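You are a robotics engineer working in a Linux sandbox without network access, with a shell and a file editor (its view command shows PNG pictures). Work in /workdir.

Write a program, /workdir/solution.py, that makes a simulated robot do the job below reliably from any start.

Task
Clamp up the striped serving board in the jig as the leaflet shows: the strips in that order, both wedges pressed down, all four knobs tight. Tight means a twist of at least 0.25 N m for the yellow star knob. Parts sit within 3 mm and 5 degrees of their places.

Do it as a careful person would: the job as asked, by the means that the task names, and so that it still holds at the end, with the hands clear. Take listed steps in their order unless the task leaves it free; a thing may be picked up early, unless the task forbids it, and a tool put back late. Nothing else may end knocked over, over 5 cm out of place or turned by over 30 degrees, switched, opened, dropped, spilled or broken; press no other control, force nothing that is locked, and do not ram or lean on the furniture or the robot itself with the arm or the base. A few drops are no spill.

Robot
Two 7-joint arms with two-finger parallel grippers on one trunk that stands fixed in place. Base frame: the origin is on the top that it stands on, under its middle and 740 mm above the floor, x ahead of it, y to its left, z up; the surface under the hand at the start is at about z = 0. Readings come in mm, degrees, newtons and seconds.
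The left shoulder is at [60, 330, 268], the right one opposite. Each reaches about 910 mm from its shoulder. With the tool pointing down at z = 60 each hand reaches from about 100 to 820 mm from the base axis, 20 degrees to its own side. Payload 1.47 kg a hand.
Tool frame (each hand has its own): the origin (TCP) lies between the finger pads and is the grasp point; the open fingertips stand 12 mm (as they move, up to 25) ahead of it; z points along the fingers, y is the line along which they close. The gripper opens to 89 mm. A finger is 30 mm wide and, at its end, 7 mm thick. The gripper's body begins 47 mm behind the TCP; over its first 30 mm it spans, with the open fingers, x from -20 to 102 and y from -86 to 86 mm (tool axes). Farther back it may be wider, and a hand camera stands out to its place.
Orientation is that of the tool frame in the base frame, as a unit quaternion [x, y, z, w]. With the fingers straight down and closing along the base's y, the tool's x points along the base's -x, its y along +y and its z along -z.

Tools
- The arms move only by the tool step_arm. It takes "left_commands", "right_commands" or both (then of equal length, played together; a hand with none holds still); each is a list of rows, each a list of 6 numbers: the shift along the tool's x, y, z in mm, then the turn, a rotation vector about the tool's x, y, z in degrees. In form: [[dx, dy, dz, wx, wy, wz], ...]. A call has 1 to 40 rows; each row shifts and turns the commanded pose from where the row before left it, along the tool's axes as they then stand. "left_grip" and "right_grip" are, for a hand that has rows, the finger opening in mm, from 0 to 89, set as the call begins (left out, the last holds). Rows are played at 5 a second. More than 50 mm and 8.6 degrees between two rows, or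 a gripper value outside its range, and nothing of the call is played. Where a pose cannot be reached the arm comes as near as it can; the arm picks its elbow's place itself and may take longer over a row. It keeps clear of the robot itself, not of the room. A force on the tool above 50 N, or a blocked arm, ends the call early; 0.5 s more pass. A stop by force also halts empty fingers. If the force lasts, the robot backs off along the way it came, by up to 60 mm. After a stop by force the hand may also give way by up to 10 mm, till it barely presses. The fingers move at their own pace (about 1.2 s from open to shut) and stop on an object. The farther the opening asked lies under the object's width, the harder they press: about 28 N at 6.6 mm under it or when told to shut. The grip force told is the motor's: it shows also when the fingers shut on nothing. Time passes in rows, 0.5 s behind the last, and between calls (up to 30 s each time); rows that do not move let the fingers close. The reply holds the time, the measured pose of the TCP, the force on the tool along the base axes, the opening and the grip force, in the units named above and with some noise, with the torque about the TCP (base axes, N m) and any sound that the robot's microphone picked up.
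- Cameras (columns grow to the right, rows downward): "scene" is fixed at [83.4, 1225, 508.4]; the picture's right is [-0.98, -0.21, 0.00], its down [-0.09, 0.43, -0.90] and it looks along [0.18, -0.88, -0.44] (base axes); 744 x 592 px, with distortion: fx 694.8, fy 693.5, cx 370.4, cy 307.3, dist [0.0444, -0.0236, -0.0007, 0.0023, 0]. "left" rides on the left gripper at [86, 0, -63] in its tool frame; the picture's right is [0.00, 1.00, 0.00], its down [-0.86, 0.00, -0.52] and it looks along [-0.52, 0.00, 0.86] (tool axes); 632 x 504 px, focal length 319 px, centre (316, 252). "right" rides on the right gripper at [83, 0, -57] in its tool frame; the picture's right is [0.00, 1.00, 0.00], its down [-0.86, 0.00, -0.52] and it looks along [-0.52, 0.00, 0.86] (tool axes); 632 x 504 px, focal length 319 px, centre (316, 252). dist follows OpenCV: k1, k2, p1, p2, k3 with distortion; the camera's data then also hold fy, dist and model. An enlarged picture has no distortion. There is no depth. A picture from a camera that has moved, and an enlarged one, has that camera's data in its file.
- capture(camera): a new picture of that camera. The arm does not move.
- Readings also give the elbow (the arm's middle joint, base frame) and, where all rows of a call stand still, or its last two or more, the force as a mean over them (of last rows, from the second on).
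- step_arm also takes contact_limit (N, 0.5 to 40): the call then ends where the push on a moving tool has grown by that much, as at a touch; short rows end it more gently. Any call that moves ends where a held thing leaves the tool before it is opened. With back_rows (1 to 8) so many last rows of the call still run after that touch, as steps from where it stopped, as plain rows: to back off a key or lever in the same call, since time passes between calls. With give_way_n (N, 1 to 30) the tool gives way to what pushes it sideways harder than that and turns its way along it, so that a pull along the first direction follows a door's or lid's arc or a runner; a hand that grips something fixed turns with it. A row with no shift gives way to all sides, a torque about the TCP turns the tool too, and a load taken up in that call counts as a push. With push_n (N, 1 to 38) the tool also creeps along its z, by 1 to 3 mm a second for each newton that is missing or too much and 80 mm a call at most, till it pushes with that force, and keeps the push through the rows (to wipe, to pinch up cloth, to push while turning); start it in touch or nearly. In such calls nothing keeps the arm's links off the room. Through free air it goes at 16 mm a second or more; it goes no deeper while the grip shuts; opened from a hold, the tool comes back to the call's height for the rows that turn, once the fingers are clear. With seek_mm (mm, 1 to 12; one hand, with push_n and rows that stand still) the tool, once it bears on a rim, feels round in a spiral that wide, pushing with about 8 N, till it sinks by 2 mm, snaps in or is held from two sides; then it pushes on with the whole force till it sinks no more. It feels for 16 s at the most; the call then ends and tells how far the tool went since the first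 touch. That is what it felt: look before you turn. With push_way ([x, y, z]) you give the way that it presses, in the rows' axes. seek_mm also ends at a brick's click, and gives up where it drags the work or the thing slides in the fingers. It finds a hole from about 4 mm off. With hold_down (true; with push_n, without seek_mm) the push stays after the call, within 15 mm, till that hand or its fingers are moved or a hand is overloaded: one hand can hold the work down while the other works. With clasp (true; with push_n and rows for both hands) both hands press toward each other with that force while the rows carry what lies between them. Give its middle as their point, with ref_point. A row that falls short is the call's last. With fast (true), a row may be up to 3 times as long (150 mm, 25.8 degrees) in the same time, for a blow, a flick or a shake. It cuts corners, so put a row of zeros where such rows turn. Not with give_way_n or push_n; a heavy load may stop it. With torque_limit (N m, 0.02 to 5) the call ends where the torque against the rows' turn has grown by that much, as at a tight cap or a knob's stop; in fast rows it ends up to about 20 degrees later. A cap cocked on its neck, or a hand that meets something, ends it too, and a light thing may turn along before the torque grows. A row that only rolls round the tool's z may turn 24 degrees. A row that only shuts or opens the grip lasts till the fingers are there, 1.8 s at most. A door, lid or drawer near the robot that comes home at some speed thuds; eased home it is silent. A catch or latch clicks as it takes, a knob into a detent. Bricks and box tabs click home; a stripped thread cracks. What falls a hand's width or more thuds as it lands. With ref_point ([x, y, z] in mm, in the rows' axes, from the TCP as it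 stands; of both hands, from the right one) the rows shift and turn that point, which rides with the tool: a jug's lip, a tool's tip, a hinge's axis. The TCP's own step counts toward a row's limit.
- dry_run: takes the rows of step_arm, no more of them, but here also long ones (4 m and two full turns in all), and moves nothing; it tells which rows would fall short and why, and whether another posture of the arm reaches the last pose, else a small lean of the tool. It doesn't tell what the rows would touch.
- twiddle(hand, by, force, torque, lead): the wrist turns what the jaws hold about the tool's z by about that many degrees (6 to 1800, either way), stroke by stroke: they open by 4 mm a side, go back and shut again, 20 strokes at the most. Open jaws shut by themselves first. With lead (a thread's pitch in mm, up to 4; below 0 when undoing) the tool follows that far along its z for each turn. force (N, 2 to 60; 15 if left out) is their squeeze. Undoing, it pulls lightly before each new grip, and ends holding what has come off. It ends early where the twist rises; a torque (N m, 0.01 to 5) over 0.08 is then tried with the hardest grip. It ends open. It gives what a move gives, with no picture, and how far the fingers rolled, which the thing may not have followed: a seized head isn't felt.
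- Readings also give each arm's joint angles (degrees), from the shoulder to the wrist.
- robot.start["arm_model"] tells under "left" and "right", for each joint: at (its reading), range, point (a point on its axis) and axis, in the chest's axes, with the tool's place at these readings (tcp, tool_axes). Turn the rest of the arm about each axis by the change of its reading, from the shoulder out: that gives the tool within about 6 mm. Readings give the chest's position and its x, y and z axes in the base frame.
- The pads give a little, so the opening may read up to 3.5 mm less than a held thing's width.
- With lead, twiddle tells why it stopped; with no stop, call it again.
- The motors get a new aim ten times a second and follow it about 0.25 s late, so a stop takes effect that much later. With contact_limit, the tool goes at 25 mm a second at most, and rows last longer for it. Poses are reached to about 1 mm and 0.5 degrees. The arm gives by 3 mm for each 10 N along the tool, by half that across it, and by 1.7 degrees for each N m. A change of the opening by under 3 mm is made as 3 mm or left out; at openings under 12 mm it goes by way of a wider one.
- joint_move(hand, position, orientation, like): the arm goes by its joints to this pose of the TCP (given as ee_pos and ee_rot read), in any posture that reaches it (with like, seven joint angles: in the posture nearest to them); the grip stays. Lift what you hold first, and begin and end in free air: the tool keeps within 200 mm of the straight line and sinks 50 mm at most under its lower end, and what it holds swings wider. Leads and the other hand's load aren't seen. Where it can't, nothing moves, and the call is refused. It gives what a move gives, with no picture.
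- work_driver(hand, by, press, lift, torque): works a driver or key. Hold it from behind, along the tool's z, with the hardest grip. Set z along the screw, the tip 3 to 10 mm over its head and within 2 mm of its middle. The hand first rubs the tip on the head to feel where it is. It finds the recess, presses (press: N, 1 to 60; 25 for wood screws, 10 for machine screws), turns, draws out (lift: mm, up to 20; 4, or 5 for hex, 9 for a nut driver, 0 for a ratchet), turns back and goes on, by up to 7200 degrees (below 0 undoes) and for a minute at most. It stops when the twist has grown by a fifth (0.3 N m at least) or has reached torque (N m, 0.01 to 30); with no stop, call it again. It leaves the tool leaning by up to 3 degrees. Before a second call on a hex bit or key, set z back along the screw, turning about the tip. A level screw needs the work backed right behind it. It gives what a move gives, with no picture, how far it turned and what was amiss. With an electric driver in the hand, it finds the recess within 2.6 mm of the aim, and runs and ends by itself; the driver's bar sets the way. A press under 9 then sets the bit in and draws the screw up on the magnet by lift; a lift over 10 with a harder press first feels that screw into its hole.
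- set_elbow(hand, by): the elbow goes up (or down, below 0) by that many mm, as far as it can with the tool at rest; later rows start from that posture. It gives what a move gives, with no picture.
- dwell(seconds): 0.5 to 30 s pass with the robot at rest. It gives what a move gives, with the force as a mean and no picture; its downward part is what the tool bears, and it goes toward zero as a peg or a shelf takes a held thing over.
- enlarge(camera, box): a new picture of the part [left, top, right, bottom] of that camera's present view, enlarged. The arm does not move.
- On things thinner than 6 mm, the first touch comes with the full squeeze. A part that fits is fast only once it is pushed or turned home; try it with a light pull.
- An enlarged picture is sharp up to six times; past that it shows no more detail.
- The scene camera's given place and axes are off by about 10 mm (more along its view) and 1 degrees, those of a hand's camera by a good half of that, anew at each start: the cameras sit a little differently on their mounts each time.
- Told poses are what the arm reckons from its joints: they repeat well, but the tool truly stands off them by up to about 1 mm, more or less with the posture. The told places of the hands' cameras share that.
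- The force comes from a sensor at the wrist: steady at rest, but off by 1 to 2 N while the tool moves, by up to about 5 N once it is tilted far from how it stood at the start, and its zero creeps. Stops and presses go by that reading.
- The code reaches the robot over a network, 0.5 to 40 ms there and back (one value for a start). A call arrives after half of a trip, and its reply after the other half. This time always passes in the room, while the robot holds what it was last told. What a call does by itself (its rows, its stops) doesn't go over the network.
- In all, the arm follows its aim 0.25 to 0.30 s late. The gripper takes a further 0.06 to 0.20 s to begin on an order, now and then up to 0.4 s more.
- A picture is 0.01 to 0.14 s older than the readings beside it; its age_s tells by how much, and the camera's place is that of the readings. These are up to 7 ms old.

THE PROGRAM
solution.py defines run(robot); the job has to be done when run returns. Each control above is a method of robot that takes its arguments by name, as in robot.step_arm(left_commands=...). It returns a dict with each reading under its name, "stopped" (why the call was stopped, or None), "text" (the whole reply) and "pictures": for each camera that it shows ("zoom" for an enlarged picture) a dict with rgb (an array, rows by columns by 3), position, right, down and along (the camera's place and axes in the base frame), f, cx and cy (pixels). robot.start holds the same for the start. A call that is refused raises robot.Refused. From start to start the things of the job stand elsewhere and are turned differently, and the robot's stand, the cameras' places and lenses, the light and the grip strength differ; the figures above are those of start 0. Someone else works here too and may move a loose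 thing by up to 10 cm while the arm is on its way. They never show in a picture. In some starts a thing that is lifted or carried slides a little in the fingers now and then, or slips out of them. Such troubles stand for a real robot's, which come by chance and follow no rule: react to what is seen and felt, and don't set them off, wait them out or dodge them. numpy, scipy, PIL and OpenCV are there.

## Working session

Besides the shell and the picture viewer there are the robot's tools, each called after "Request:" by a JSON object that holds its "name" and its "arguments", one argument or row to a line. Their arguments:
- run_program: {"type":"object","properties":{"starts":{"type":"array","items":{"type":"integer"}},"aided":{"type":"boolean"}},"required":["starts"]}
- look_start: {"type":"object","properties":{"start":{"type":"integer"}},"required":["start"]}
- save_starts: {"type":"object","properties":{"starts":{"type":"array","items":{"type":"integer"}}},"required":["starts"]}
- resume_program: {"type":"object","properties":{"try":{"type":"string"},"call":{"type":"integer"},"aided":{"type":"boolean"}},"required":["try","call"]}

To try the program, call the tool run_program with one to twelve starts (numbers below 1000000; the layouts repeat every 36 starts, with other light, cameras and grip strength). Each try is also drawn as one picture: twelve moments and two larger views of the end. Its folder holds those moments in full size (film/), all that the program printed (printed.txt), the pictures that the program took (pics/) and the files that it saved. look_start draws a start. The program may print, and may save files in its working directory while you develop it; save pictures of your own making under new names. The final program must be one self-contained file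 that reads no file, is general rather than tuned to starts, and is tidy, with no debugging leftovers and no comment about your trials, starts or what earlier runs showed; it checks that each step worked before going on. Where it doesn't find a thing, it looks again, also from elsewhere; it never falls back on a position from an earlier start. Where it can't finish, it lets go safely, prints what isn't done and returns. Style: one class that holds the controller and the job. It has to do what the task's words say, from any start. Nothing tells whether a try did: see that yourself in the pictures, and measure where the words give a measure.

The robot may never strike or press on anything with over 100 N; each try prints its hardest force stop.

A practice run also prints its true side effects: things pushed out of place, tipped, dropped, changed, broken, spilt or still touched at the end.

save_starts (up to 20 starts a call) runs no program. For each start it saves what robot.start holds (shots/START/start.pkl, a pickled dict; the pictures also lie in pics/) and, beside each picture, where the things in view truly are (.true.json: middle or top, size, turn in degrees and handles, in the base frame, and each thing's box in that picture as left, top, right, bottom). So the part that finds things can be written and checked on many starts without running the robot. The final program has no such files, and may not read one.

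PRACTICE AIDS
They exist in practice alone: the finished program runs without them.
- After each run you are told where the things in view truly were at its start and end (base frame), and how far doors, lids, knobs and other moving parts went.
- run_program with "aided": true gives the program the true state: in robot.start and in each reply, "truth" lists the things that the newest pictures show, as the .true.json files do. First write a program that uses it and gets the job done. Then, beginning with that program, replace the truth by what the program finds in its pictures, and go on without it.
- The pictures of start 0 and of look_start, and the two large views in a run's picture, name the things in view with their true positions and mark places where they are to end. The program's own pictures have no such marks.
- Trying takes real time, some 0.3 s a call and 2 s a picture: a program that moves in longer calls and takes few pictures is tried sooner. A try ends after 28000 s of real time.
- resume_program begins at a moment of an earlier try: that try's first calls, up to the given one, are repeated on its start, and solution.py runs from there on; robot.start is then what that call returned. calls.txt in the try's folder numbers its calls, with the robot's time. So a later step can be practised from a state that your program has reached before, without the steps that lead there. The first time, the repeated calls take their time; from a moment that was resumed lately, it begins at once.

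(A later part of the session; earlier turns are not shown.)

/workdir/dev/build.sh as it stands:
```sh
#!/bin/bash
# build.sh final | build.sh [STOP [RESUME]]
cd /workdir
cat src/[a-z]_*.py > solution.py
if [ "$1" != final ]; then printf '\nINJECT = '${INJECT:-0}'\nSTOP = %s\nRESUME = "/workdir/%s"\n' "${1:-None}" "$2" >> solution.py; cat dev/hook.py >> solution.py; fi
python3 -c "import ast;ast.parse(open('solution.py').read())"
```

```bash
cd /workdir && sed -n 721,980p src/g_job.py; cat dev/hook.py
```

```text
        raise RuntimeError(f"the {kind.name} couldn't be brought to the jig")

    def lower(self, goal, offset, start, depth):
        """Lowers the load from this height at an offset from its goal; how high it catches.

        A bar that catches at one end hardly pushes back but twists in the fingers.
        """
        target = self.jig @ shift(*offset) @ goal @ inv(self.load.held)
        self.reach(raised(target, start))
        self.play([STILL] * 2)
        torque, mouth = self.reading("torque"), depth - 6
        height = self.feel(raised(target, mouth), 5, start) + mouth
        self.play([STILL] * 2)
        if height > mouth + 1.5 or norm(self.reading("torque") - torque) > 0.15:
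            return height
        return self.feel(raised(target, -4), 5, start) - 4

    def insert(self, goal, depth, offsets):
        """Lowers the load into a seat of this depth; where it catches, tries beside it.

        If it stops a little high everywhere, it has slid down in the fingers.
        """
        start, tried = depth + 8, []
        for offset in [(0, 0), *offsets]:
            height = self.lower(goal, offset, start, depth)
            if height < depth / 4:
                return
            tried.append((height, tuple(offset)))
            start = max(height, depth) + 5
            self.rise(start - height)
            if len(tried) > 2 and min(tried)[0] < 7:
                break
        height, offset = min(tried)
        if height > 7 or self.lower(goal, offset, start, depth) > 7:
            raise RuntimeError(f"the {self.load.kind.name} doesn't go in")

    def recover(self):
        """Gets the hands clear and empty after something went wrong, and looks for lost parts."""
        if not self.load:
            self.grip(self.reading("opening") + 8)
        self.move(withdrawn(self.tool(), np.clip(150 - self.tool()[2, 3], 30, 150)))
        x, y = self.tool()[:2, 3]
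        for hand in sorted(self.loads, key=lambda hand: hand != self.hand):
            self.use(hand)
            self.put_aside()
        if self.jig is not None:
            self.scan(np.clip(x, 130, 500), np.clip(y, self.jig[1, 3] - 500, self.jig[1, 3] + 500), PARTS)
            self.search(PARTS)

    # ------------------------------------------------------------ the steps of the job

    def lay_strip(self, number):
        """Sets a strip down with room for a finger, then pushes it against the others."""
        kind = STRIPS[number]
        width = kind.size[1]
        back = FENCE - sum(strip.size[1] for strip in STRIPS[:number + 1])
        goal = shift(0, back + width / 2, FLOOR + kind.size[2] / 2)
        spot = shift(y=-18) @ goal
        strip = next((part for part in self.loose if part.kind is kind and any(
            np.less(apart(self.jig @ goal, part.frame @ twin), (21, 4)).all() for twin in kind.twins)), None)
        if not strip:
            self.insert(self.fetch(kind, spot), 12, ALONG_RAILS)
            self.release(5)
        tips, thickness = (BOARD - 6.5, 7.2) if number == len(STRIPS) - 1 else (FLOOR + 4, 13.3)
        behind = self.jig @ shift(0, back - 22 - thickness, tips + fingertip(0))
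        self.forget(strip)
        behind = self.go_to_any([behind @ downward(yaw) for yaw in (0, 180)], 0, 55)
        if self.feel(behind, 5, 30) > 3:
            raise RuntimeError("there is no room behind the strip")
        toward = self.jig[:3, 1]
        for _ in range(3):
            gap = self.feel(shift(*26 * toward) @ behind, 7, 30) - 4
            self.reach(shift(*-5 * toward) @ self.tool())
            if gap < 1.5:
                break
        self.rise(60)
        self.check(kind, goal, 2.5)

    def lay_pressure_bar(self):
        back = FENCE - sum(strip.size[1] for strip in STRIPS)
        goal = shift(0, back - 10, FLOOR + 12)
        self.insert(self.fetch(PRESSURE_BAR, shift(y=-6) @ goal), 12, ALONG_RAILS)
        self.reach(raised(self.tool(), 2))
        self.feel(shift(*10 * self.jig[:3, 1]) @ self.tool(), 8, 12)
        self.release(12)
        self.check(PRESSURE_BAR, goal, 2.5)

    def set_wedge(self, x):
        goal = shift(x, -78.5, 58)
        self.insert(self.fetch(WEDGE, shift(0, -1, 4) @ goal), 30, ROUND_GUIDE)
        self.release(10)
        self.check(WEDGE, raised(goal, 1), 5)

    def press_wedge(self, x):
        top = self.jig @ shift(x, -78.5, 88 + fingertip(0))
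        top = self.go_to_any([top @ downward(yaw) for yaw in range(0, 360, 90)], 0, 25)
        self.feel(raised(top, -4), 6, 30)
        self.play([STILL] * 8, push_n=36)
        height = self.tool()[2, 3] - top[2, 3]
        self.play([[0, 0, -7, 0, 0, 0]] * 5)
        if height > 3:
            raise RuntimeError("the wedge doesn't go down")

    def lay_oak_bar(self, x):
        goal = shift(x, 0, BOARD + 9) @ turn(z=90)
        self.insert(self.fetch(OAK, goal), 28, ROUND_STUD)
        self.release(12)
        self.check(OAK, goal, 3)

    def stroke_range(self, hand, stud):
        """The first tool pose and the angle of the longest stroke that a hand has at a stud."""
        arm = self.arms[hand]
        frames = np.array([shift(*stud) @ downward(yaw) for yaw in range(0, 360, 18)])
        tools = raised(self.jig @ frames, BOARD + 48)
        joints, costs = inverse(arm, tools)
        room = clearance(tools, hand_boxes(54), self.surroundings(hand, SELF_MARGIN))
        free = (costs < 4) & (abs(joints[:, 6]) < 160) & (room > 8)
        order = np.argsort(joints[:, 6] * (arm.axis[6] @ arm.tool[:3, 2]))
        best = max((run[free[run]] for run in np.split(order, np.flatnonzero(~free[order]))), key=len)
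        return (frames[best[0]], 36 * ((len(best) - 1) // 2)) if len(best) else (None, 0)

    def roll(self, angle, **options):
        count = max(int(np.ceil(abs(angle) / 24)), 1)
        return self.play([[0, 0, 0, 0, 0, float(angle / count)]] * count, **options)

    def start_knob(self, stud):
        """Seats a knob on a stud and turns it till a light pull shows that the thread holds."""
        self.fetch(KNOB, shift(*stud, STUD_TOP + 11))
        for x, y in [(0, 0), *ROUND_STUD]:
            first, angle = self.stroke_range(self.hand, stud)
            middle = self.load.held[:3, 3]
            seat = shift(x, y, STUD_TOP + 11) @ first @ shift(*-middle)
            self.travel(raised(self.jig @ seat, 12))
            if self.feel(raised(self.jig @ seat, -10), 4, 22) < 1.5:
                self.load.held = self.load.held @ shift(z=8) @ turn(y=180)
                raise RuntimeError("the knob is upside down")
            self.roll(angle, push_n=5, ref_point=middle.tolist())
            if not self.play([[0, 0, -1, 0, 0, 0]] * 8, contact_limit=4):
                break
            self.hover(raised(inv(self.jig) @ self.tool(), 60))
        else:
            raise RuntimeError("the knob's thread doesn't catch")
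        self.grip(self.loads.pop(self.hand).width + 10)
        self.knobs[stud] = Record(hand=self.hand, turned=angle, offset=np.zeros(3))
        self.placed.append(Record(kind=KNOB, frame=self.jig @ shift(*stud, STUD_TOP + 7)))

    def round_knob(self, stud, share):
        """Sets the open fingers round a knob, this share into the stroke; returns the stroke's angle."""
        knob = self.knobs[stud]
        first, angle = self.stroke_range(knob.hand, stud)
        middle = max(STUD_TOP + 10 - PITCH * knob.turned / 360, BOARD + 29)
        frame = shift(*knob.offset) @ raised(first, middle + fingertip(35.5)) @ turn(z=share * angle)
        if self.hand == knob.hand and norm((self.tool() - self.jig @ frame)[:3, 3]) < 8:
            rolled = (untwist(inv(self.jig @ first) @ self.tool())[5] + 30) % 360 - 30
            self.roll(share * angle - rolled)
            self.reach(self.jig @ frame)
        else:
            self.use(knob.hand)
            self.hover(raised(frame, 70))
            self.grip(46)
            self.reach(raised(self.jig @ frame, 28))
            if self.feel(self.jig @ frame, 6, 28) > 3:
                raise RuntimeError("the fingers met something")
        return angle

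    def run_down(self, stud, limit=None):
        """Turns a knob down its stud, by so many degrees in all or till it meets the bar."""
        knob = self.knobs[stud]
        for _ in range(24):
            if limit and knob.turned >= limit:
                return self.rise(50)
            angle = self.round_knob(stud, 0)
            angle = min(angle, limit - knob.turned) if limit else angle
            self.grip(26)
            if abs(self.reading("opening") - 36) > 2.5:
                raise RuntimeError("the fingers didn't shut on the knob")
            start = inv(self.jig) @ self.tool()
            knob.offset += start[:3, 1] * (start[:2, 1] @ (start[:2, 3] - stud - knob.offset[:2]))
            free = self.roll(angle, push_n=3, torque_limit=0.15)
            knob.turned += angle if free else untwist(inv(self.jig @ start) @ self.tool())[5] % 360
            self.grip(46)
            if not free and knob.turned > 1500:
                return self.rise(50)
        raise RuntimeError("the knob doesn't come down")

    def tighten(self, stud):
        """Twists a knob till it resists, and returns how its lobes are then turned."""
        for _ in range(6):
            angle = self.round_knob(stud, 0.5)
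            if "torque asked" in self.call("twiddle", hand=self.hand, by=min(angle / 2, 108),
                                           force=40, torque=0.4, lead=PITCH):
                self.rise(70)
                seat = self.jig @ shift(*stud, BOARD + 29)
                fit = best_fit([(KNOB, seat @ turn(z=yaw)) for yaw in (0, 24, 48)], [self.look()], [])
                return untwist(inv(seat) @ fit.frame)[5]
        raise RuntimeError("the knob doesn't get tight")

    def tighten_all(self):
        """Goes round the knobs till they have stopped turning, since the work settles under them."""
        angles = np.array([self.tighten(stud) for stud in STUDS])
        for _ in range(3):
            before, angles = angles, np.array([self.tighten(stud) for stud in STUDS])
            if abs((angles - before + 36) % 72 - 36).max() < 12:
                break

    def attempt(self, name, step, *arguments):
        """Does a step, and tidies up and tries again where it goes wrong; false if it stays undone."""
        for setbacks in range(10):
            try:
                if setbacks:
                    self.recover()
                step(*arguments)
                return True
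            except RuntimeError as trouble:
                print(f"{name}: {trouble}.")
                self.setbacks.append((self.hand, self.aim))
        return False

    def finish(self):
        """Lets go of whatever is held, on top of what lies under it if need be, and stands back."""
        for self.hand in sorted(HANDS, key=lambda hand: hand != self.hand):
            if self.load:
                self.feel(raised(self.tool(), -self.tool()[2, 3]), 4, 120)
                self.release(12)
            self.grip(self.reading("opening") + 8)
            self.travel(self.parking(self.hand))

    def steps(self):
        return ([("Finding the jig and the parts", self.survey)]
                + [(f"Laying strip {k + 1}", self.lay_strip, k) for k in range(len(STRIPS))]
                + [("Laying the pressure bar", self.lay_pressure_bar)]
                + [("Setting a wedge", self.set_wedge, x) for x in GUIDES]
                + [("Pressing a wedge", self.press_wedge, x) for x in GUIDES]
                + [("Laying an oak bar", self.lay_oak_bar, x) for x in (-96, 96)]
                + [step for x in (-96, 96) for step in (
                    ("Starting a knob", self.start_knob, (x, -108)),
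                    ("Running a knob down", self.run_down, (x, -108), 1400),
                    ("Starting a knob", self.start_knob, (x, 108)),
                    ("Running a knob down", self.run_down, (x, 108)),
                    ("Running a knob down", self.run_down, (x, -108)))]
                + [("Pressing a wedge again", self.press_wedge, x) for x in GUIDES]
                + [("Tightening the knobs", self.tighten_all)])

    def work(self):
        steps = self.steps()
        while steps and self.attempt(*steps[0]):
            steps.pop(0)
        if steps:
            print("Not done:", "; ".join(step[0].lower() for step in steps))
        self.attempt("Standing back", self.finish)


def run(robot):
    BoardClamper(robot).work()


# ---- development hook (not part of the final program)
import pickle, time, sys, os, traceback, builtins
np.set_printoptions(suppress=True, precision=1, linewidth=200)
_log = open('log.txt', 'w'); _n = [0, 0]; _t0 = time.time()
def L(*a): builtins.print(*a, file=_log, flush=True)
def print(*a): builtins.print(*a); L('##', *a)
def _who():
    f = sys._getframe(2); out = []
    while f and len(out) < 12:
        if f.f_code.co_name in BoardClamper.__dict__ and f.f_code.co_name not in ('play', 'call', 'work', 'attempt', 'move'): out.append(f.f_code.co_name)
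        f = f.f_back
    return '<'.join(out[:4])
_call = BoardClamper.call
def call(self, control, **k):
    _n[0] += 1; who = _who(); h = self.hand; err = None
    try: out = _call(self, control, **k)
    except RuntimeError as e: err = e; out = None; L(_n[0], 'EXC', e)
    r = self.state
    if out == 'refused': L(_n[0], 'REFUSED', control, who, k.get('position')); return out
    S = self.state; rows = k.get(h + '_commands', [])
    opts = {a: b for a, b in k.items() if not a.endswith('_commands') and a not in ('camera', 'hand', 'orientation', 'like', 'position', 'ref_point')}
    if control != 'capture':
        extra = ' | '.join(l for l in r['text'].split('\n') if not l.startswith(('left_', 'right_', 'chest', 'time_s', 'left joints', 'right joints', 'stopped', 'stops so')))
        L(_n[0], '%.0f/%.0f' % (S['time_s'], time.time() - _t0), h[0], control[:4], who, len(rows), opts or '', 'p', S[h + '_ee_pos'], 'F', S[h + '_contact_force'], 'T%.2f,%.2f,%.2f' % tuple(S[h + '_torque']), 'o', S[h + '_opening'], 'q', np.int32(S[h + '_joint angles']), (r.get('stopped') or '')[:110], extra[:250])
    if err: raise err
    return out
BoardClamper.call = call
_look = BoardClamper.look
def look(self):
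    v = _look(self); _n[1] += 1; v.n = _n[0]; os.makedirs('v', exist_ok=True)
    L(_n[0], 'LOOK', sys._getframe(1).f_code.co_name, sys._getframe(2).f_code.co_name)
    cv2.imwrite('v/%04d.png' % v.n, v.rgb[..., ::-1])
    lite = lambda P: [(KINDS.index(p.kind), p.frame) for p in P]
    pickle.dump(dict(tool=v.tool, mount=self.arms[self.hand].mount, told=v.told, joints=v.joints, zeros=self.arms[self.hand].zeros, hand=self.hand, opening=v.opening, jig=self.jig, loose=lite(self.loose), placed=lite(self.placed),
                     load=self.load and (KINDS.index(self.load.kind), self.load.held), who=sys._getframe(1).f_code.co_name + '<' + sys._getframe(2).f_code.co_name, truth=self.state.get('truth')), open('v/%04d.pkl' % v.n, 'wb'))
    return v
BoardClamper.look = look
_fit = fit_part
def fit_part(kind, frame, *a, **k):
    f = _fit(kind, frame, *a, **k); who = sys._getframe(1).f_code.co_name
    if who in ('take', 'check'): L('   fit', who, kind.name, '%.2f %.2f' % (f.score, f.agreement), untwist(inv(frame) @ f.frame))
    return f
_sh = sharpest_step
def sharpest_step(*a):
    r = _sh(*a); L('   step %.2f' % r); return r
def _wrap(name, show):
    old = getattr(BoardClamper, name)
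    def new(self, *a, **k):
        j = self.jig; r = old(self, *a, **k); L('  ', name, show(self, r, j, *a)); return r
    setattr(BoardClamper, name, new)
_ls = lambda s: ' '.join('%s(%.0f,%.0f,%.0f%s)' % (p.kind.name[:4] * (p.kind is not STAND) or 'STND', *p.frame[:3, 3], ' up%.1f' % p.frame[2, 2] if p.kind is KNOB and p.frame[2, 2] < .98 else '') for p in s.loose)
_wrap('track_jig', lambda s, r, j, *a: (r, untwist(inv(j) @ s.jig)[[0, 1, 5]]))
_wrap('calibrate', lambda s, r, j, *a: (untwist(s.arms[s.hand].mount), untwist(s.jig)[[0, 1, 5]], s.arms[s.hand].zeros * 10))
_wrap('survey', lambda s, r, j, *a: (_ls(s), [k.name for k in s.missing(KINDS)], untwist(s.room[0][0] @ shift(-100, 0, -152.5) @ turn(y=-24))))
_wrap('inspect', lambda s, r, j, *a: _ls(s))
_wrap('take', lambda s, r, j, *a: untwist(s.load.held))
_wrap('tighten', lambda s, r, j, *a: (a, '%.1f' % r))
_wrap('feel', lambda s, r, j, *a: '%.1f' % r)
_wrap('plan', lambda s, r, j, *a: (r.part.kind.name, r.part.frame[:3, 3], r.hand, round(float(r.cost), 1), 'direct' if hasattr(r, 'twin') else r.spot[:3, 3] if hasattr(r, 'spot') else 'aside', untwist(r.part.kind.grasps.frame[r.grasp])))
_att = BoardClamper.attempt
def attempt(self, name, step, *a):
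    L('==== %s %s call %d' % (name, a, _n[0]))
    lite = lambda P: [dict(vars(p), kind=KINDS.index(p.kind)) for p in P]
    pickle.dump(dict(start=self.robot.start, hand=self.hand, jig=self.jig, arms=self.arms, room=self.room, loose=lite(self.loose), placed=lite(self.placed), k=self._k, knobs=self.knobs, n=_n[0], setbacks=self.setbacks), open('state_%d.pkl' % _n[0], 'wb'))
    self._k += 1
    if STOP is not None and self._k > STOP: raise SystemExit
    return _att(self, name, step, *a)
BoardClamper.attempt = attempt
def run(robot):
    class R:
        def __getattr__(s, n): return getattr(robot, n)
        def dry_run(s, **k):
            _n[0] += 1; r = robot.dry_run(**k); L(_n[0], 'dry', r['text'][:330].replace('\n', ' ')); return r
    r = R(); st = None
    if RESUME.endswith('.pkl'):
        st = pickle.load(open(RESUME, 'rb')); r.start = st['start']; _n[0] = int(RESUME.split('_')[-1][:-4])
    c = BoardClamper(r); c._k = 0
    if st:
        c.state.update(robot.start); c._k = st['k']
        for a in ('hand', 'jig', 'arms', 'room', 'knobs', 'setbacks'): setattr(c, a, st.get(a, getattr(c, a)))
        for h in st.get('mounts', ()): c.arms[h].mount = st['mounts'][h]
        for a in ('loose', 'placed'): setattr(c, a, [Record(**dict(p, kind=KINDS[p['kind']])) for p in st[a]])
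        steps = c.steps()[st['k']:]; c.steps = lambda: steps
    try: c.work()
    except SystemExit: pass
    except Exception: print(traceback.format_exc())
    L('END', time.time() - _t0)
if INJECT:
    _rng = np.random.default_rng(INJECT); _due = [None]; _take = BoardClamper.take; _call2 = BoardClamper.call
    def take(self, part, number):
        _take(self, part, number)
        if len(self.loads) == 1 and _rng.random() < 0.4: _due[0] = int(_rng.integers(1, 4))
    def call(self, control, **k):
        if _due[0] is not None and control != 'capture':
            _due[0] -= 1
            if _due[0] < 0 and self.load and self.tool()[2, 3] < 190:
                _due[0] = None; w = self.loads.pop(self.hand).width
                _call2(self, 'step_arm', **{self.hand + '_commands': [STILL], self.hand + '_grip': w + 6.0})
                raise RuntimeError('INJECTED drop')
            if not self.load: _due[0] = None
        return _call2(self, control, **k)
    BoardClamper.take = take; BoardClamper.call = call
```

```bash
cd /workdir && dev/build.sh
```

```text
(no output)
```

Request:
{"name": "run_program", "arguments": {
  "starts": [15,22,23,26,27,28,29,30],
  "aided": true
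}}

```text
start 15: the program ran to its end; ended at 3678 s after 2034 calls; force stops 0; side effects: none; picture: runs/037_start15/film.png
truly, at the start (base frame, mm): clamping jig middle [387.0, -250.0, 40.0], turned -90.0 degrees; cherry strip middle [352.0, 55.0, 13.0], turned -3.0 degrees; narrow maple strip middle [446.0, -463.0, 13.0], turned -2.0 degrees; walnut strip middle [361.0, -60.0, 13.0], turned -6.0 degrees; wide maple strip middle [382.0, 125.0, 13.0], turned -3.0 degrees; walnut strip middle [465.0, 238.0, 13.0], turned -154.0 degrees; narrow maple strip middle [372.0, -12.0, 13.0], turned 1.0 degrees; cherry strip middle [358.0, -516.0, 13.0], turned 2.0 degrees; pressure bar middle [361.0, -570.0, 22.0], turned 1.0 degrees; wedge middle [95.0, -100.0, 7.0], turned -117.0 degrees; oak clamping bar middle [429.0, -621.0, 9.0], turned -94.0 degrees; wedge middle [466.0, -766.0, 7.0], turned -92.0 degrees; oak clamping bar middle [370.0, -675.0, 9.0], turned -90.0 degrees; yellow star knob middle [101.0, -24.0, 11.0], turned -127.0 degrees; yellow star knob middle [144.0, -517.0, 11.0], turned 155.0 degrees; yellow star knob middle [197.0, -219.0, 11.0], turned -139.0 degrees
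truly, at the end (base frame, mm): clamping jig middle [387.0, -250.0, 40.0], turned -90.0 degrees; cherry strip middle [468.0, -249.0, 41.0], turned 90.0 degrees; narrow maple strip middle [371.0, -249.0, 41.0], turned 90.0 degrees; walnut strip middle [433.0, -249.0, 41.0], turned -90.0 degrees; wide maple strip middle [410.0, -251.0, 41.0], turned 90.0 degrees; walnut strip middle [387.0, -250.0, 41.0], turned 90.0 degrees; narrow maple strip middle [449.0, -250.0, 41.0], turned -90.0 degrees; cherry strip middle [352.0, -249.0, 41.0], turned 90.0 degrees; pressure bar middle [330.0, -251.0, 50.0], turned -90.0 degrees; wedge middle [309.0, -200.0, 60.0], turned -90.0 degrees; oak clamping bar middle [429.0, -621.0, 9.0], turned -94.0 degrees; wedge middle [279.0, -8.0, 12.0], turned 154.0 degrees; oak clamping bar middle [370.0, -674.0, 9.0], turned -90.0 degrees; yellow star knob middle [101.0, -24.0, 11.0], turned -127.0 degrees; yellow star knob middle [144.0, -517.0, 11.0], turned 155.0 degrees; yellow star knob middle [197.0, -219.0, 11.0], turned -139.0 degrees
Laying strip 4: the part slipped out of the fingers.
Setting a wedge: the part slipped out of the fingers.
Setting a wedge: the wedge couldn't be brought to the jig.
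Setting a wedge: the wedge couldn't be brought to the jig.
Setting a wedge: the wedge couldn't be brought to the jig.
Setting a wedge: the wedge couldn't be brought to the jig.
Setting a wedge: the wedge couldn't be brought to the jig.
Setting a wedge: the wedge couldn't be brought to the jig.
Setting a wedge: the wedge couldn't be brought to the jig.
Setting a wedge: the wedge couldn't be brought to the jig.
Setting a wedge: the wedge couldn't be brought to the jig.
Setting a wedge: the wedge couldn't be brought to the jig.
Not done: setting a wedge; pressing a wedge; pressing a wedge; laying an oak bar; laying an oak bar; starting a knob; running a knob down; starting a knob; running a knob down; running a knob down; starting a knob; running a knob down; starting a knob; running a knob down; running a knob down; pressing a wedge again; pressing a wedge again; tightening the knobs

start 22: the program ran to its end; ended at 2100 s after 1141 calls; force stops 1, the hardest at 50 N; side effects: none; picture: runs/037_start22/film.png
truly, at the start (base frame, mm): clamping jig middle [387.0, 50.0, 40.0], turned -90.0 degrees; cherry strip middle [388.0, 349.0, 13.0], turned -4.0 degrees; narrow maple strip middle [417.0, -166.0, 13.0], turned -2.0 degrees; walnut strip middle [365.0, 263.0, 13.0], turned 0.0 degrees; wide maple strip middle [252.0, 442.0, 13.0], turned -8.0 degrees; walnut strip middle [428.0, 551.0, 13.0], turned 24.0 degrees; narrow maple strip middle [370.0, 305.0, 13.0], turned 0.0 degrees; cherry strip middle [370.0, -210.0, 13.0], turned 0.0 degrees; pressure bar middle [478.0, -262.0, 22.0], turned 6.0 degrees; wedge middle [190.0, 98.0, 7.0], turned -169.0 degrees; oak clamping bar middle [374.0, -333.0, 9.0], turned -98.0 degrees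; wedge middle [114.0, -109.0, 7.0], turned -49.0 degrees; oak clamping bar middle [370.0, -476.0, 9.0], turned 101.0 degrees; yellow star knob middle [109.0, 155.0, 11.0], turned 91.0 degrees; yellow star knob middle [193.0, 339.0, 11.0], turned 121.0 degrees; yellow star knob middle [205.0, -170.0, 11.0], turned 52.0 degrees
truly, at the end (base frame, mm): clamping jig middle [387.0, 49.0, 40.0], turned -90.0 degrees; cherry strip middle [352.0, 49.0, 41.0], turned 90.0 degrees; narrow maple strip middle [449.0, 50.0, 40.0], turned 90.0 degrees; walnut strip middle [433.0, 50.0, 40.0], turned -90.0 degrees; wide maple strip middle [410.0, 49.0, 40.0], turned -90.0 degrees; walnut strip middle [387.0, 50.0, 41.0], turned 90.0 degrees; narrow maple strip middle [371.0, 49.0, 41.0], turned 90.0 degrees; cherry strip middle [468.0, 50.0, 40.0], turned 90.0 degrees; pressure bar middle [330.0, 50.0, 50.0], turned 90.0 degrees; wedge middle [309.0, 99.0, 59.0], turned -90.0 degrees; oak clamping bar middle [386.0, -47.0, 62.0], turned -90.0 degrees; wedge middle [309.0, 0.0, 59.0], turned -90.0 degrees; oak clamping bar middle [386.0, 147.0, 62.0], turned -90.0 degrees; yellow star knob middle [279.0, 146.0, 82.0], turned -161.0 degrees; yellow star knob middle [495.0, -48.0, 82.0], turned -16.0 degrees; yellow star knob middle [495.0, 146.0, 82.0], turned 71.0 degrees

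start 23: the program ran to its end; ended at 2229 s after 1109 calls; force stops 0; side effects: none; picture: runs/037_start23/film.png
truly, at the start (base frame, mm): clamping jig middle [448.0, 11.0, 40.0], turned 0.0 degrees; cherry strip middle [418.0, 351.0, 13.0], turned 3.0 degrees; narrow maple strip middle [391.0, -156.0, 13.0], turned -4.0 degrees; walnut strip middle [403.0, 188.0, 13.0], turned -5.0 degrees; wide maple strip middle [342.0, 428.0, 13.0], turned -6.0 degrees; walnut strip middle [436.0, 550.0, 13.0], turned -172.0 degrees; narrow maple strip middle [455.0, 247.0, 13.0], turned 2.0 degrees; cherry strip middle [372.0, -207.0, 13.0], turned -4.0 degrees; pressure bar middle [351.0, -256.0, 22.0], turned 1.0 degrees; wedge middle [112.0, 26.0, 7.0], turned -93.0 degrees; oak clamping bar middle [361.0, -317.0, 9.0], turned -93.0 degrees; wedge middle [135.0, 115.0, 7.0], turned -90.0 degrees; oak clamping bar middle [387.0, -426.0, 9.0], turned -106.0 degrees; yellow star knob middle [224.0, 190.0, 11.0], turned -26.0 degrees; yellow star knob middle [230.0, 43.0, 11.0], turned -29.0 degrees; yellow star knob middle [143.0, -96.0, 11.0], turned -79.0 degrees
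truly, at the end (base frame, mm): clamping jig middle [448.0, 10.0, 40.0], turned 0.0 degrees; cherry strip middle [449.0, -24.0, 41.0], turned 180.0 degrees; narrow maple strip middle [449.0, 72.0, 40.0], turned 180.0 degrees; walnut strip middle [448.0, 56.0, 40.0], turned 0.0 degrees; wide maple strip middle [447.0, 33.0, 40.0], turned 0.0 degrees; walnut strip middle [448.0, 10.0, 41.0], turned 180.0 degrees; narrow maple strip middle [448.0, -5.0, 41.0], turned 180.0 degrees; cherry strip middle [449.0, 91.0, 40.0], turned 180.0 degrees; pressure bar middle [447.0, -46.0, 50.0], turned 0.0 degrees; wedge middle [498.0, -68.0, 59.0], turned 0.0 degrees; oak clamping bar middle [351.0, 11.0, 62.0], turned -1.0 degrees; wedge middle [399.0, -68.0, 59.0], turned 0.0 degrees; oak clamping bar middle [545.0, 9.0, 62.0], turned 179.0 degrees; yellow star knob middle [545.0, 118.0, 82.0], turned 35.0 degrees; yellow star knob middle [545.0, -98.0, 82.0], turned -172.0 degrees; yellow star knob middle [351.0, 119.0, 82.0], turned -64.0 degrees
Laying strip 6: the part slipped out of the fingers.
Laying an oak bar: the part slipped out of the fingers.

start 26: the program ran to its end; ended at 2630 s after 1232 calls; force stops 1, the hardest at 50 N; side effects: none; picture: runs/037_start26/film.png
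truly, at the start (base frame, mm): clamping jig middle [387.0, 150.0, 40.0], turned -90.0 degrees; cherry strip middle [460.0, 463.0, 13.0], turned 171.0 degrees; narrow maple strip middle [325.0, -64.0, 13.0], turned 3.0 degrees; walnut strip middle [389.0, 370.0, 13.0], turned 1.0 degrees; wide maple strip middle [511.0, 545.0, 13.0], turned 0.0 degrees; walnut strip middle [256.0, 629.0, 13.0], turned 15.0 degrees; narrow maple strip middle [370.0, 405.0, 13.0], turned 0.0 degrees; cherry strip middle [370.0, -110.0, 13.0], turned 0.0 degrees; pressure bar middle [302.0, -165.0, 22.0], turned -5.0 degrees; wedge middle [134.0, 114.0, 7.0], turned 40.0 degrees; oak clamping bar middle [370.0, -215.0, 9.0], turned -90.0 degrees; wedge middle [105.0, 210.0, 7.0], turned 150.0 degrees; oak clamping bar middle [482.0, -318.0, 9.0], turned 94.0 degrees; yellow star knob middle [247.0, 492.0, 11.0], turned 19.0 degrees; yellow star knob middle [209.0, 273.0, 11.0], turned 15.0 degrees; yellow star knob middle [118.0, 25.0, 11.0], turned -15.0 degrees
truly, at the end (base frame, mm): clamping jig middle [387.0, 149.0, 40.0], turned -90.0 degrees; cherry strip middle [353.0, 149.0, 41.0], turned 90.0 degrees; narrow maple strip middle [449.0, 149.0, 40.0], turned -90.0 degrees; walnut strip middle [387.0, 150.0, 41.0], turned 90.0 degrees; wide maple strip middle [410.0, 149.0, 40.0], turned 90.0 degrees; walnut strip middle [433.0, 149.0, 40.0], turned 90.0 degrees; narrow maple strip middle [371.0, 149.0, 41.0], turned -90.0 degrees; cherry strip middle [468.0, 149.0, 40.0], turned -90.0 degrees; pressure bar middle [331.0, 149.0, 50.0], turned -90.0 degrees; wedge middle [309.0, 200.0, 59.0], turned -90.0 degrees; oak clamping bar middle [387.0, 53.0, 62.0], turned 90.0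 degrees; wedge middle [309.0, 99.0, 59.0], turned -90.0 degrees; oak clamping bar middle [387.0, 247.0, 62.0], turned -90.0 degrees; yellow star knob middle [279.0, 52.0, 82.0], turned 179.0 degrees; yellow star knob middle [495.0, 52.0, 82.0], turned -48.0 degrees; yellow star knob middle [496.0, 246.0, 82.0], turned 91.0 degrees
Laying strip 2: the narrow maple strip isn't where it was seen.
Laying strip 2: the narrow maple strip has moved along its length.
Starting a knob: the fingers met something.
Starting a knob: the fingers met something.
Starting a knob: the fingers met something.
Starting a knob: the fingers met something.
Starting a knob: the fingers met something.
Starting a knob: the fingers met something.
Starting a knob: the robot is in its own way.
Starting a knob: there is no way there.

start 27: the program ran to its end; ended at 7422 s after 2601 calls; force stops 0; side effects: none; picture: runs/037_start27/film.png
truly, at the start (base frame, mm): clamping jig middle [440.0, 232.0, 40.0], turned 90.0 degrees; cherry strip middle [370.0, 560.0, 13.0], turned 0.0 degrees; narrow maple strip middle [274.0, -277.0, 13.0], turned -7.0 degrees; walnut strip middle [414.0, 483.0, 13.0], turned 19.0 degrees; wide maple strip middle [398.0, 607.0, 13.0], turned -1.0 degrees; walnut strip middle [418.0, 750.0, 13.0], turned -165.0 degrees; narrow maple strip middle [424.0, 659.0, 13.0], turned -4.0 degrees; cherry strip middle [152.0, -84.0, 13.0], turned 75.0 degrees; pressure bar middle [351.0, -70.0, 22.0], turned 2.0 degrees; wedge middle [234.0, 248.0, 7.0], turned 72.0 degrees; oak clamping bar middle [355.0, -123.0, 9.0], turned -87.0 degrees; wedge middle [370.0, -5.0, 7.0], turned -143.0 degrees; oak clamping bar middle [368.0, -179.0, 9.0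], turned -89.0 degrees; yellow star knob middle [212.0, 369.0, 11.0], turned -123.0 degrees; yellow star knob middle [125.0, 84.0, 11.0], turned -23.0 degrees; yellow star knob middle [150.0, 403.0, 11.0], turned -98.0 degrees
truly, at the end (base frame, mm): clamping jig middle [440.0, 232.0, 40.0], turned 90.0 degrees; cherry strip middle [475.0, 233.0, 41.0], turned -90.0 degrees; narrow maple strip middle [456.0, 231.0, 41.0], turned -90.0 degrees; walnut strip middle [440.0, 232.0, 41.0], turned 90.0 degrees; wide maple strip middle [417.0, 231.0, 41.0], turned 90.0 degrees; walnut strip middle [394.0, 232.0, 41.0], turned 90.0 degrees; narrow maple strip middle [378.0, 231.0, 40.0], turned -90.0 degrees; cherry strip middle [359.0, 231.0, 40.0], turned 90.0 degrees; pressure bar middle [497.0, 232.0, 50.0], turned 90.0 degrees; wedge middle [518.0, 282.0, 59.0], turned 90.0 degrees; oak clamping bar middle [440.0, 328.0, 62.0], turned -90.0 degrees; wedge middle [518.0, 183.0, 59.0], turned 90.0 degrees; oak clamping bar middle [440.0, 135.0, 62.0], turned -90.0 degrees; yellow star knob middle [401.0, -8.0, 11.0], turned -120.0 degrees; yellow star knob middle [332.0, 136.0, 82.0], turned -163.0 degrees; yellow star knob middle [548.0, 135.0, 83.0], turned -57.0 degrees
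Starting a knob: the knob couldn't be brought to the jig.
Starting a knob: the knob couldn't be brought to the jig.
Starting a knob: the knob couldn't be brought to the jig.
Starting a knob: the knob couldn't be brought to the jig.
Starting a knob: the knob couldn't be brought to the jig.
Starting a knob: the knob couldn't be brought to the jig.
Starting a knob: the knob couldn't be brought to the jig.
Starting a knob: the knob couldn't be brought to the jig.
Starting a knob: the knob couldn't be brought to the jig.
Starting a knob: the knob couldn't be brought to the jig.
Not done: starting a knob; running a knob down; starting a knob; running a knob down; running a knob down; pressing a wedge again; pressing a wedge again; tightening the knobs

start 28: the program ran to its end; ended at 1752 s after 957 calls; force stops 0; side effects: none; picture: runs/037_start28/film.png
truly, at the start (base frame, mm): clamping jig middle [426.0, -32.0, 40.0], turned -163.0 degrees; cherry strip middle [318.0, 259.0, 13.0], turned 2.0 degrees; narrow maple strip middle [377.0, -227.0, 13.0], turned -2.0 degrees; walnut strip middle [347.0, 168.0, 13.0], turned 2.0 degrees; wide maple strip middle [366.0, 314.0, 13.0], turned 0.0 degrees; walnut strip middle [307.0, 384.0, 13.0], turned -176.0 degrees; narrow maple strip middle [370.0, 205.0, 13.0], turned 0.0 degrees; cherry strip middle [428.0, -297.0, 13.0], turned 180.0 degrees; pressure bar middle [396.0, -338.0, 22.0], turned 0.0 degrees; wedge middle [80.0, 81.0, 7.0], turned 120.0 degrees; oak clamping bar middle [439.0, -415.0, 9.0], turned -96.0 degrees; wedge middle [192.0, 16.0, 7.0], turned 153.0 degrees; oak clamping bar middle [406.0, -566.0, 9.0], turned -104.0 degrees; yellow star knob middle [108.0, 192.0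, 11.0], turned 178.0 degrees; yellow star knob middle [119.0, -41.0, 11.0], turned 105.0 degrees; yellow star knob middle [174.0, 92.0, 11.0], turned 40.0 degrees
truly, at the end (base frame, mm): clamping jig middle [427.0, -32.0, 40.0], turned -163.0 degrees; cherry strip middle [450.0, -110.0, 40.0], turned -163.0 degrees; narrow maple strip middle [444.0, -92.0, 40.0], turned 17.0 degrees; walnut strip middle [439.0, -77.0, 40.0], turned -163.0 degrees; wide maple strip middle [434.0, -54.0, 40.0], turned -163.0 degrees; walnut strip middle [426.0, -33.0, 40.0], turned -163.0 degrees; narrow maple strip middle [421.0, -17.0, 40.0], turned -163.0 degrees; cherry strip middle [416.0, 1.0, 40.0], turned -163.0 degrees; pressure bar middle [411.0, 22.0, 50.0], turned 17.0 degrees; wedge middle [453.0, 57.0, 59.0], turned -163.0 degrees; oak clamping bar middle [521.0, -5.0, 62.0], turned -164.0 degrees; wedge middle [357.0, 28.0, 59.0], turned -163.0 degrees; oak clamping bar middle [334.0, -61.0, 62.0], turned -163.0 degrees; yellow star knob middle [365.0, -163.0, 82.0], turned 1.0 degrees; yellow star knob middle [551.0, -108.0, 82.0], turned -163.0 degrees; yellow star knob middle [489.0, 99.0, 82.0], turned -92.0 degrees

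start 29: the program ran to its end; ended at 1778 s after 927 calls; force stops 0; side effects: none; picture: runs/037_start29/film.png
truly, at the start (base frame, mm): clamping jig middle [387.0, -50.0, 40.0], turned -90.0 degrees; cherry strip middle [370.0, 260.0, 13.0], turned 0.0 degrees; narrow maple strip middle [390.0, -233.0, 13.0], turned 3.0 degrees; walnut strip middle [342.0, 155.0, 13.0], turned -2.0 degrees; wide maple strip middle [355.0, 308.0, 13.0], turned 2.0 degrees; walnut strip middle [411.0, 397.0, 13.0], turned 7.0 degrees; narrow maple strip middle [314.0, 202.0, 13.0], turned 176.0 degrees; cherry strip middle [341.0, -315.0, 13.0], turned -7.0 degrees; pressure bar middle [395.0, -375.0, 22.0], turned -3.0 degrees; wedge middle [190.0, -76.0, 7.0], turned 166.0 degrees; oak clamping bar middle [408.0, -427.0, 9.0], turned -90.0 degrees; wedge middle [435.0, -542.0, 7.0], turned 58.0 degrees; oak clamping bar middle [370.0, -475.0, 9.0], turned -90.0 degrees; yellow star knob middle [88.0, 125.0, 11.0], turned 30.0 degrees; yellow star knob middle [75.0, -67.0, 11.0], turned 33.0 degrees; yellow star knob middle [136.0, 47.0, 11.0], turned 8.0 degrees
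truly, at the end (base frame, mm): clamping jig middle [389.0, -50.0, 40.0], turned -89.0 degrees; cherry strip middle [354.0, -52.0, 41.0], turned -89.0 degrees; narrow maple strip middle [373.0, -50.0, 41.0], turned 91.0 degrees; walnut strip middle [435.0, -49.0, 40.0], turned -89.0 degrees; wide maple strip middle [412.0, -49.0, 40.0], turned -89.0 degrees; walnut strip middle [389.0, -51.0, 40.0], turned -89.0 degrees; narrow maple strip middle [451.0, -49.0, 40.0], turned 91.0 degrees; cherry strip middle [470.0, -47.0, 40.0], turned 91.0 degrees; pressure bar middle [332.0, -51.0, 50.0], turned 91.0 degrees; wedge middle [312.0, -102.0, 59.0], turned -89.0 degrees; oak clamping bar middle [392.0, -146.0, 62.0], turned -89.0 degrees; wedge middle [310.0, -2.0, 59.0], turned -89.0 degrees; oak clamping bar middle [386.0, 47.0, 62.0], turned 90.0 degrees; yellow star knob middle [279.0, 45.0, 82.0], turned -15.0 degrees; yellow star knob middle [499.0, -145.0, 82.0], turned 33.0 degrees; yellow star knob middle [495.0, 49.0, 82.0], turned -142.0 degrees
Setting a wedge: the wedge isn't where it was seen.

start 30: the program ran to its end; ended at 1900 s after 975 calls; force stops 0; side effects: none; picture: runs/037_start30/film.png
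truly, at the start (base frame, mm): clamping jig middle [387.0, -50.0, 40.0], turned -90.0 degrees; cherry strip middle [387.0, 255.0, 13.0], turned 6.0 degrees; narrow maple strip middle [378.0, -243.0, 13.0], turned 9.0 degrees; walnut strip middle [406.0, 135.0, 13.0], turned -3.0 degrees; wide maple strip middle [313.0, 468.0, 13.0], turned 154.0 degrees; walnut strip middle [370.0, 370.0, 13.0], turned 0.0 degrees; narrow maple strip middle [302.0, 192.0, 13.0], turned -4.0 degrees; cherry strip middle [386.0, -312.0, 13.0], turned 1.0 degrees; pressure bar middle [404.0, -365.0, 22.0], turned 6.0 degrees; wedge middle [205.0, -317.0, 7.0], turned 144.0 degrees; oak clamping bar middle [450.0, -422.0, 9.0], turned -89.0 degrees; wedge middle [207.0, -74.0, 7.0], turned 38.0 degrees; oak clamping bar middle [406.0, -546.0, 9.0], turned 76.0 degrees; yellow star knob middle [205.0, -5.0, 11.0], turned -98.0 degrees; yellow star knob middle [184.0, 335.0, 11.0], turned -50.0 degrees; yellow star knob middle [133.0, 144.0, 11.0], turned 26.0 degrees
truly, at the end (base frame, mm): clamping jig middle [387.0, -49.0, 40.0], turned -90.0 degrees; cherry strip middle [468.0, -49.0, 40.0], turned -90.0 degrees; narrow maple strip middle [371.0, -49.0, 40.0], turned 90.0 degrees; walnut strip middle [433.0, -49.0, 40.0], turned -90.0 degrees; wide maple strip middle [410.0, -50.0, 40.0], turned 90.0 degrees; walnut strip middle [387.0, -50.0, 40.0], turned -90.0 degrees; narrow maple strip middle [449.0, -50.0, 40.0], turned 90.0 degrees; cherry strip middle [352.0, -50.0, 40.0], turned 90.0 degrees; pressure bar middle [330.0, -49.0, 50.0], turned -90.0 degrees; wedge middle [309.0, 1.0, 59.0], turned -90.0 degrees; oak clamping bar middle [388.0, 48.0, 62.0], turned -91.0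 degrees; wedge middle [309.0, -99.0, 59.0], turned -90.0 degrees; oak clamping bar middle [386.0, -148.0, 62.0], turned 90.0 degrees; yellow star knob middle [495.0, 47.0, 82.0], turned -166.0 degrees; yellow star knob middle [495.0, -147.0, 82.0], turned 3.0 degrees; yellow star knob middle [279.0, 48.0, 82.0], turned 68.0 degrees
Laying strip 4: the wide maple strip isn't where it was seen.
```

```bash
cd /workdir; ls runs | tail -12; grep -n "====\|##\|  plan\|EXC" runs/037_start15/log.txt | sed -n '/Setting a wedge/,$p' | head -50 | cut -c1-220
```

```text
035_start22
036_start0
036_start22
036_start4
037_start15
037_start22
037_start23
037_start26
037_start27
037_start28
037_start29
037_start30
529:==== Setting a wedge (-50,) call 380
530:   plan ('wedge', array([ 467.5, -764.3,    7.2]), 'right', 4.1, 'direct', array([  0. ,  19.2,  36.2, 100.8, 100.8, -41.8]))
537:   plan ('wedge', array([ 467.2, -764.9,    7.4]), 'right', 4.1, 'direct', array([  0. ,  19.2,  36.2, 100.8, 100.8, -41.8]))
549:394 EXC the part slipped out of the fingers
551:## Setting a wedge: the part slipped out of the fingers.
557:   plan ('wedge', array([ 89.8, -98.7,   7.2]), 'left', inf, 'direct', array([ -0. ,   3. ,  32.9, 127.3, 127.3,   0. ]))
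565:   plan ('wedge', array([ 467.9, -712.8,   12. ]), 'left', inf, 'direct', array([ -0. ,   3. ,  32.9, 127.3, 127.3,   0. ]))
573:   plan ('wedge', array([  93.7, -100.3,    7. ]), 'left', 7.6, array([340. , -38.7,   7.2]), array([  0. ,  21.9,  14. ,  69.3,  69.3, -69.3]))
601:   plan ('wedge', array([340. , -38.7,   7.2]), 'right', 5.1, 'direct', array([  0. ,  22. ,  39. , 100.8, 100.8, -41.8]))
618:   plan ('wedge', array([339.7, -38.4,   7.2]), 'right', 4.5, 'direct', array([  0. ,  22. ,  39. , 100.8, 100.8, -41.8]))
651:==== Setting a wedge (50,) call 473
652:   plan ('wedge', array([ 467.7, -713.8,   12.2]), 'right', 27.0, array([280. ,  -8.9,  12. ]), array([-25.9,   9.9,  -0. ,  75.7,  58.1,  58.1]))
674:   plan ('wedge', array([280. ,  -8.9,  12. ]), 'left', inf, 'direct', array([ -0. ,   3. ,  32.9, 127.3, 127.3,   0. ]))
681:   plan ('wedge', array([280.1,  -8.9,  12.2]), 'right', 25.1, array([280. ,  -8.9,  12. ]), array([-14.8,   3. ,  -0. ,  69.3,  69.3,  69.3]))
698:   plan ('wedge', array([280. ,  -8.9,  12. ]), 'left', inf, 'direct', array([ -0. ,   3. ,  32.9, 127.3, 127.3,   0. ]))
705:   plan ('wedge', array([280.4,  -7.9,  12. ]), 'right', 25.1, array([280. ,  -8.9,  12. ]), array([-14.8,   3. ,  -0. ,  69.3,  69.3,  69.3]))
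722:   plan ('wedge', array([280. ,  -8.9,  12. ]), 'left', inf, 'direct', array([ -0. ,   3. ,  32.9, 127.3, 127.3,   0. ]))
729:   plan ('wedge', array([281.1,  -8.5,  12.2]), 'right', 25.1, array([280. ,  -8.9,  12. ]), array([-14.8,   3. ,  -0. ,  69.3,  69.3,  69.3]))
746:   plan ('wedge', array([280. ,  -8.9,  12. ]), 'left', inf, 'direct', array([ -0. ,   3. ,  32.9, 127.3, 127.3,   0. ]))
753:   plan ('wedge', array([280.9,  -7.9,  11.9]), 'left', 25.1, array([280. ,  -8.9,  12. ]), array([-14.8,   3. ,   0. , -69.3,  69.3, -69.3]))
780:   plan ('wedge', array([280. ,  -8.9,  12. ]), 'left', inf, 'direct', array([ -0. ,   3. ,  32.9, 127.3, 127.3,   0. ]))
787:   plan ('wedge', array([280. ,  -8.9,  12.1]), 'right', 25.1, array([280. ,  -8.9,  12. ]), array([-14.8,   3. ,  -0. ,  69.3,  69.3,  69.3]))
812:   plan ('wedge', array([280. ,  -8.9,  12. ]), 'left', inf, 'direct', array([ -0. ,   3. ,  32.9, 127.3, 127.3,   0. ]))
819:   plan ('wedge', array([280. ,  -8.2,  12.2]), 'right', 25.1, array([280. ,  -8.9,  12. ]), array([-14.8,   3. ,  -0. ,  69.3,  69.3,  69.3]))
837:   plan ('wedge', array([280. ,  -8.9,  12. ]), 'left', inf, 'direct', array([ -0. ,   3. ,  32.9, 127.3, 127.3,   0. ]))
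844:   plan ('wedge', array([280.3,  -9.4,  12.1]), 'right', 25.1, array([280. ,  -8.9,  12. ]), array([-14.8,   3. ,  -0. ,  69.3,  69.3,  69.3]))
861:   plan ('wedge', array([280. ,  -8.9,  12. ]), 'left', inf, 'direct', array([ -0. ,   3. ,  32.9, 127.3, 127.3,   0. ]))
868:## Setting a wedge: the wedge couldn't be brought to the jig.
873:   plan ('wedge', array([280. ,  -8.5,  11.7]), 'right', 25.1, array([280. ,  -8.9,  12. ]), array([-14.8,   3. ,  -0. ,  69.3,  69.3,  69.3]))
890:   plan ('wedge', array([280. ,  -8.9,  12. ]), 'left', inf, 'direct', array([ -0. ,   3. ,  32.9, 127.3, 127.3,   0. ]))
897:   plan ('wedge', array([280.1,  -8.3,  12.3]), 'right', 25.1, array([280. ,  -8.9,  12. ]), array([-14.8,   3. ,  -0. ,  69.3,  69.3,  69.3]))
914:   plan ('wedge', array([280. ,  -8.9,  12. ]), 'left', inf, 'direct', array([ -0. ,   3. ,  32.9, 127.3, 127.3,   0. ]))
922:   plan ('wedge', array([280.5,  -8.5,  12.2]), 'right', 25.1, array([280. ,  -8.9,  12. ]), array([-14.8,   3. ,  -0. ,  69.3,  69.3,  69.3]))
939:   plan ('wedge', array([280. ,  -8.9,  12. ]), 'left', inf, 'direct', array([ -0. ,   3. ,  32.9, 127.3, 127.3,   0. ]))
946:   plan ('wedge', array([279.9,  -8.9,  12. ]), 'right', 25.1, array([280. ,  -8.9,  12. ]), array([-14.8,   3. ,  -0. ,  69.3,  69.3,  69.3]))
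963:   plan ('wedge', array([280. ,  -8.9,  12. ]), 'left', inf, 'direct', array([ -0. ,   3. ,  32.9, 127.3, 127.3,   0. ]))
970:   plan ('wedge', array([280.9,  -8.3,  11.8]), 'right', 25.1, array([280. ,  -8.9,  12. ]), array([-14.8,   3. ,  -0. ,  69.3,  69.3,  69.3]))
988:   plan ('wedge', array([280. ,  -8.9,  12. ]), 'left', inf, 'direct', array([ -0. ,   3. ,  32.9, 127.3, 127.3,   0. ]))
996:   plan ('wedge', array([280.4,  -8.7,  12.1]), 'right', 25.1, array([280. ,  -8.9,  12. ]), array([-14.8,   3. ,  -0. ,  69.3,  69.3,  69.3]))
1013:   plan ('wedge', array([280. ,  -8.9,  12. ]), 'left', inf, 'direct', array([ -0. ,   3. ,  32.9, 127.3, 127.3,   0. ]))
1021:   plan ('wedge', array([280.5,  -9.2,  12.1]), 'right', 25.1, array([280. ,  -8.9,  12. ]), array([-14.8,   3. ,  -0. ,  69.3,  69.3,  69.3]))
1038:   plan ('wedge', array([280. ,  -8.9,  12. ]), 'left', inf, 'direct', array([ -0. ,   3. ,  32.9, 127.3, 127.3,   0. ]))
1046:   plan ('wedge', array([280.6,  -8.5,  12.1]), 'right', 25.1, array([280. ,  -8.9,  12. ]), array([-14.8,   3. ,  -0. ,  69.3,  69.3,  69.3]))
1063:   plan ('wedge', array([280. ,  -8.9,  12. ]), 'left', inf, 'direct', array([ -0. ,   3. ,  32.9, 127.3, 127.3,   0. ]))
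1070:## Setting a wedge: the wedge couldn't be brought to the jig.
1075:   plan ('wedge', array([280.9,  -9.2,  12. ]), 'right', 25.1, array([280. ,  -8.9,  12. ]), array([-14.8,   3. ,  -0. ,  69.3,  69.3,  69.3]))
1093:   plan ('wedge', array([280. ,  -8.9,  12. ]), 'left', inf, 'direct', array([ -0. ,   3. ,  32.9, 127.3, 127.3,   0. ]))
1100:   plan ('wedge', array([280.5,  -8.4,  12. ]), 'right', 25.1, array([280. ,  -8.9,  12. ]), array([-14.8,   3. ,  -0. ,  69.3,  69.3,  69.3]))
1117:   plan ('wedge', array([280. ,  -8.9,  12. ]), 'left', inf, 'direct', array([ -0. ,   3. ,  32.9, 127.3, 127.3,   0. ]))
1124:   plan ('wedge', array([280.1,  -9.6,  11.8]), 'right', 25.1, array([280. ,  -8.9,  12. ]), array([-14.8,   3. ,  -0. ,  69.3,  69.3,  69.3]))
```

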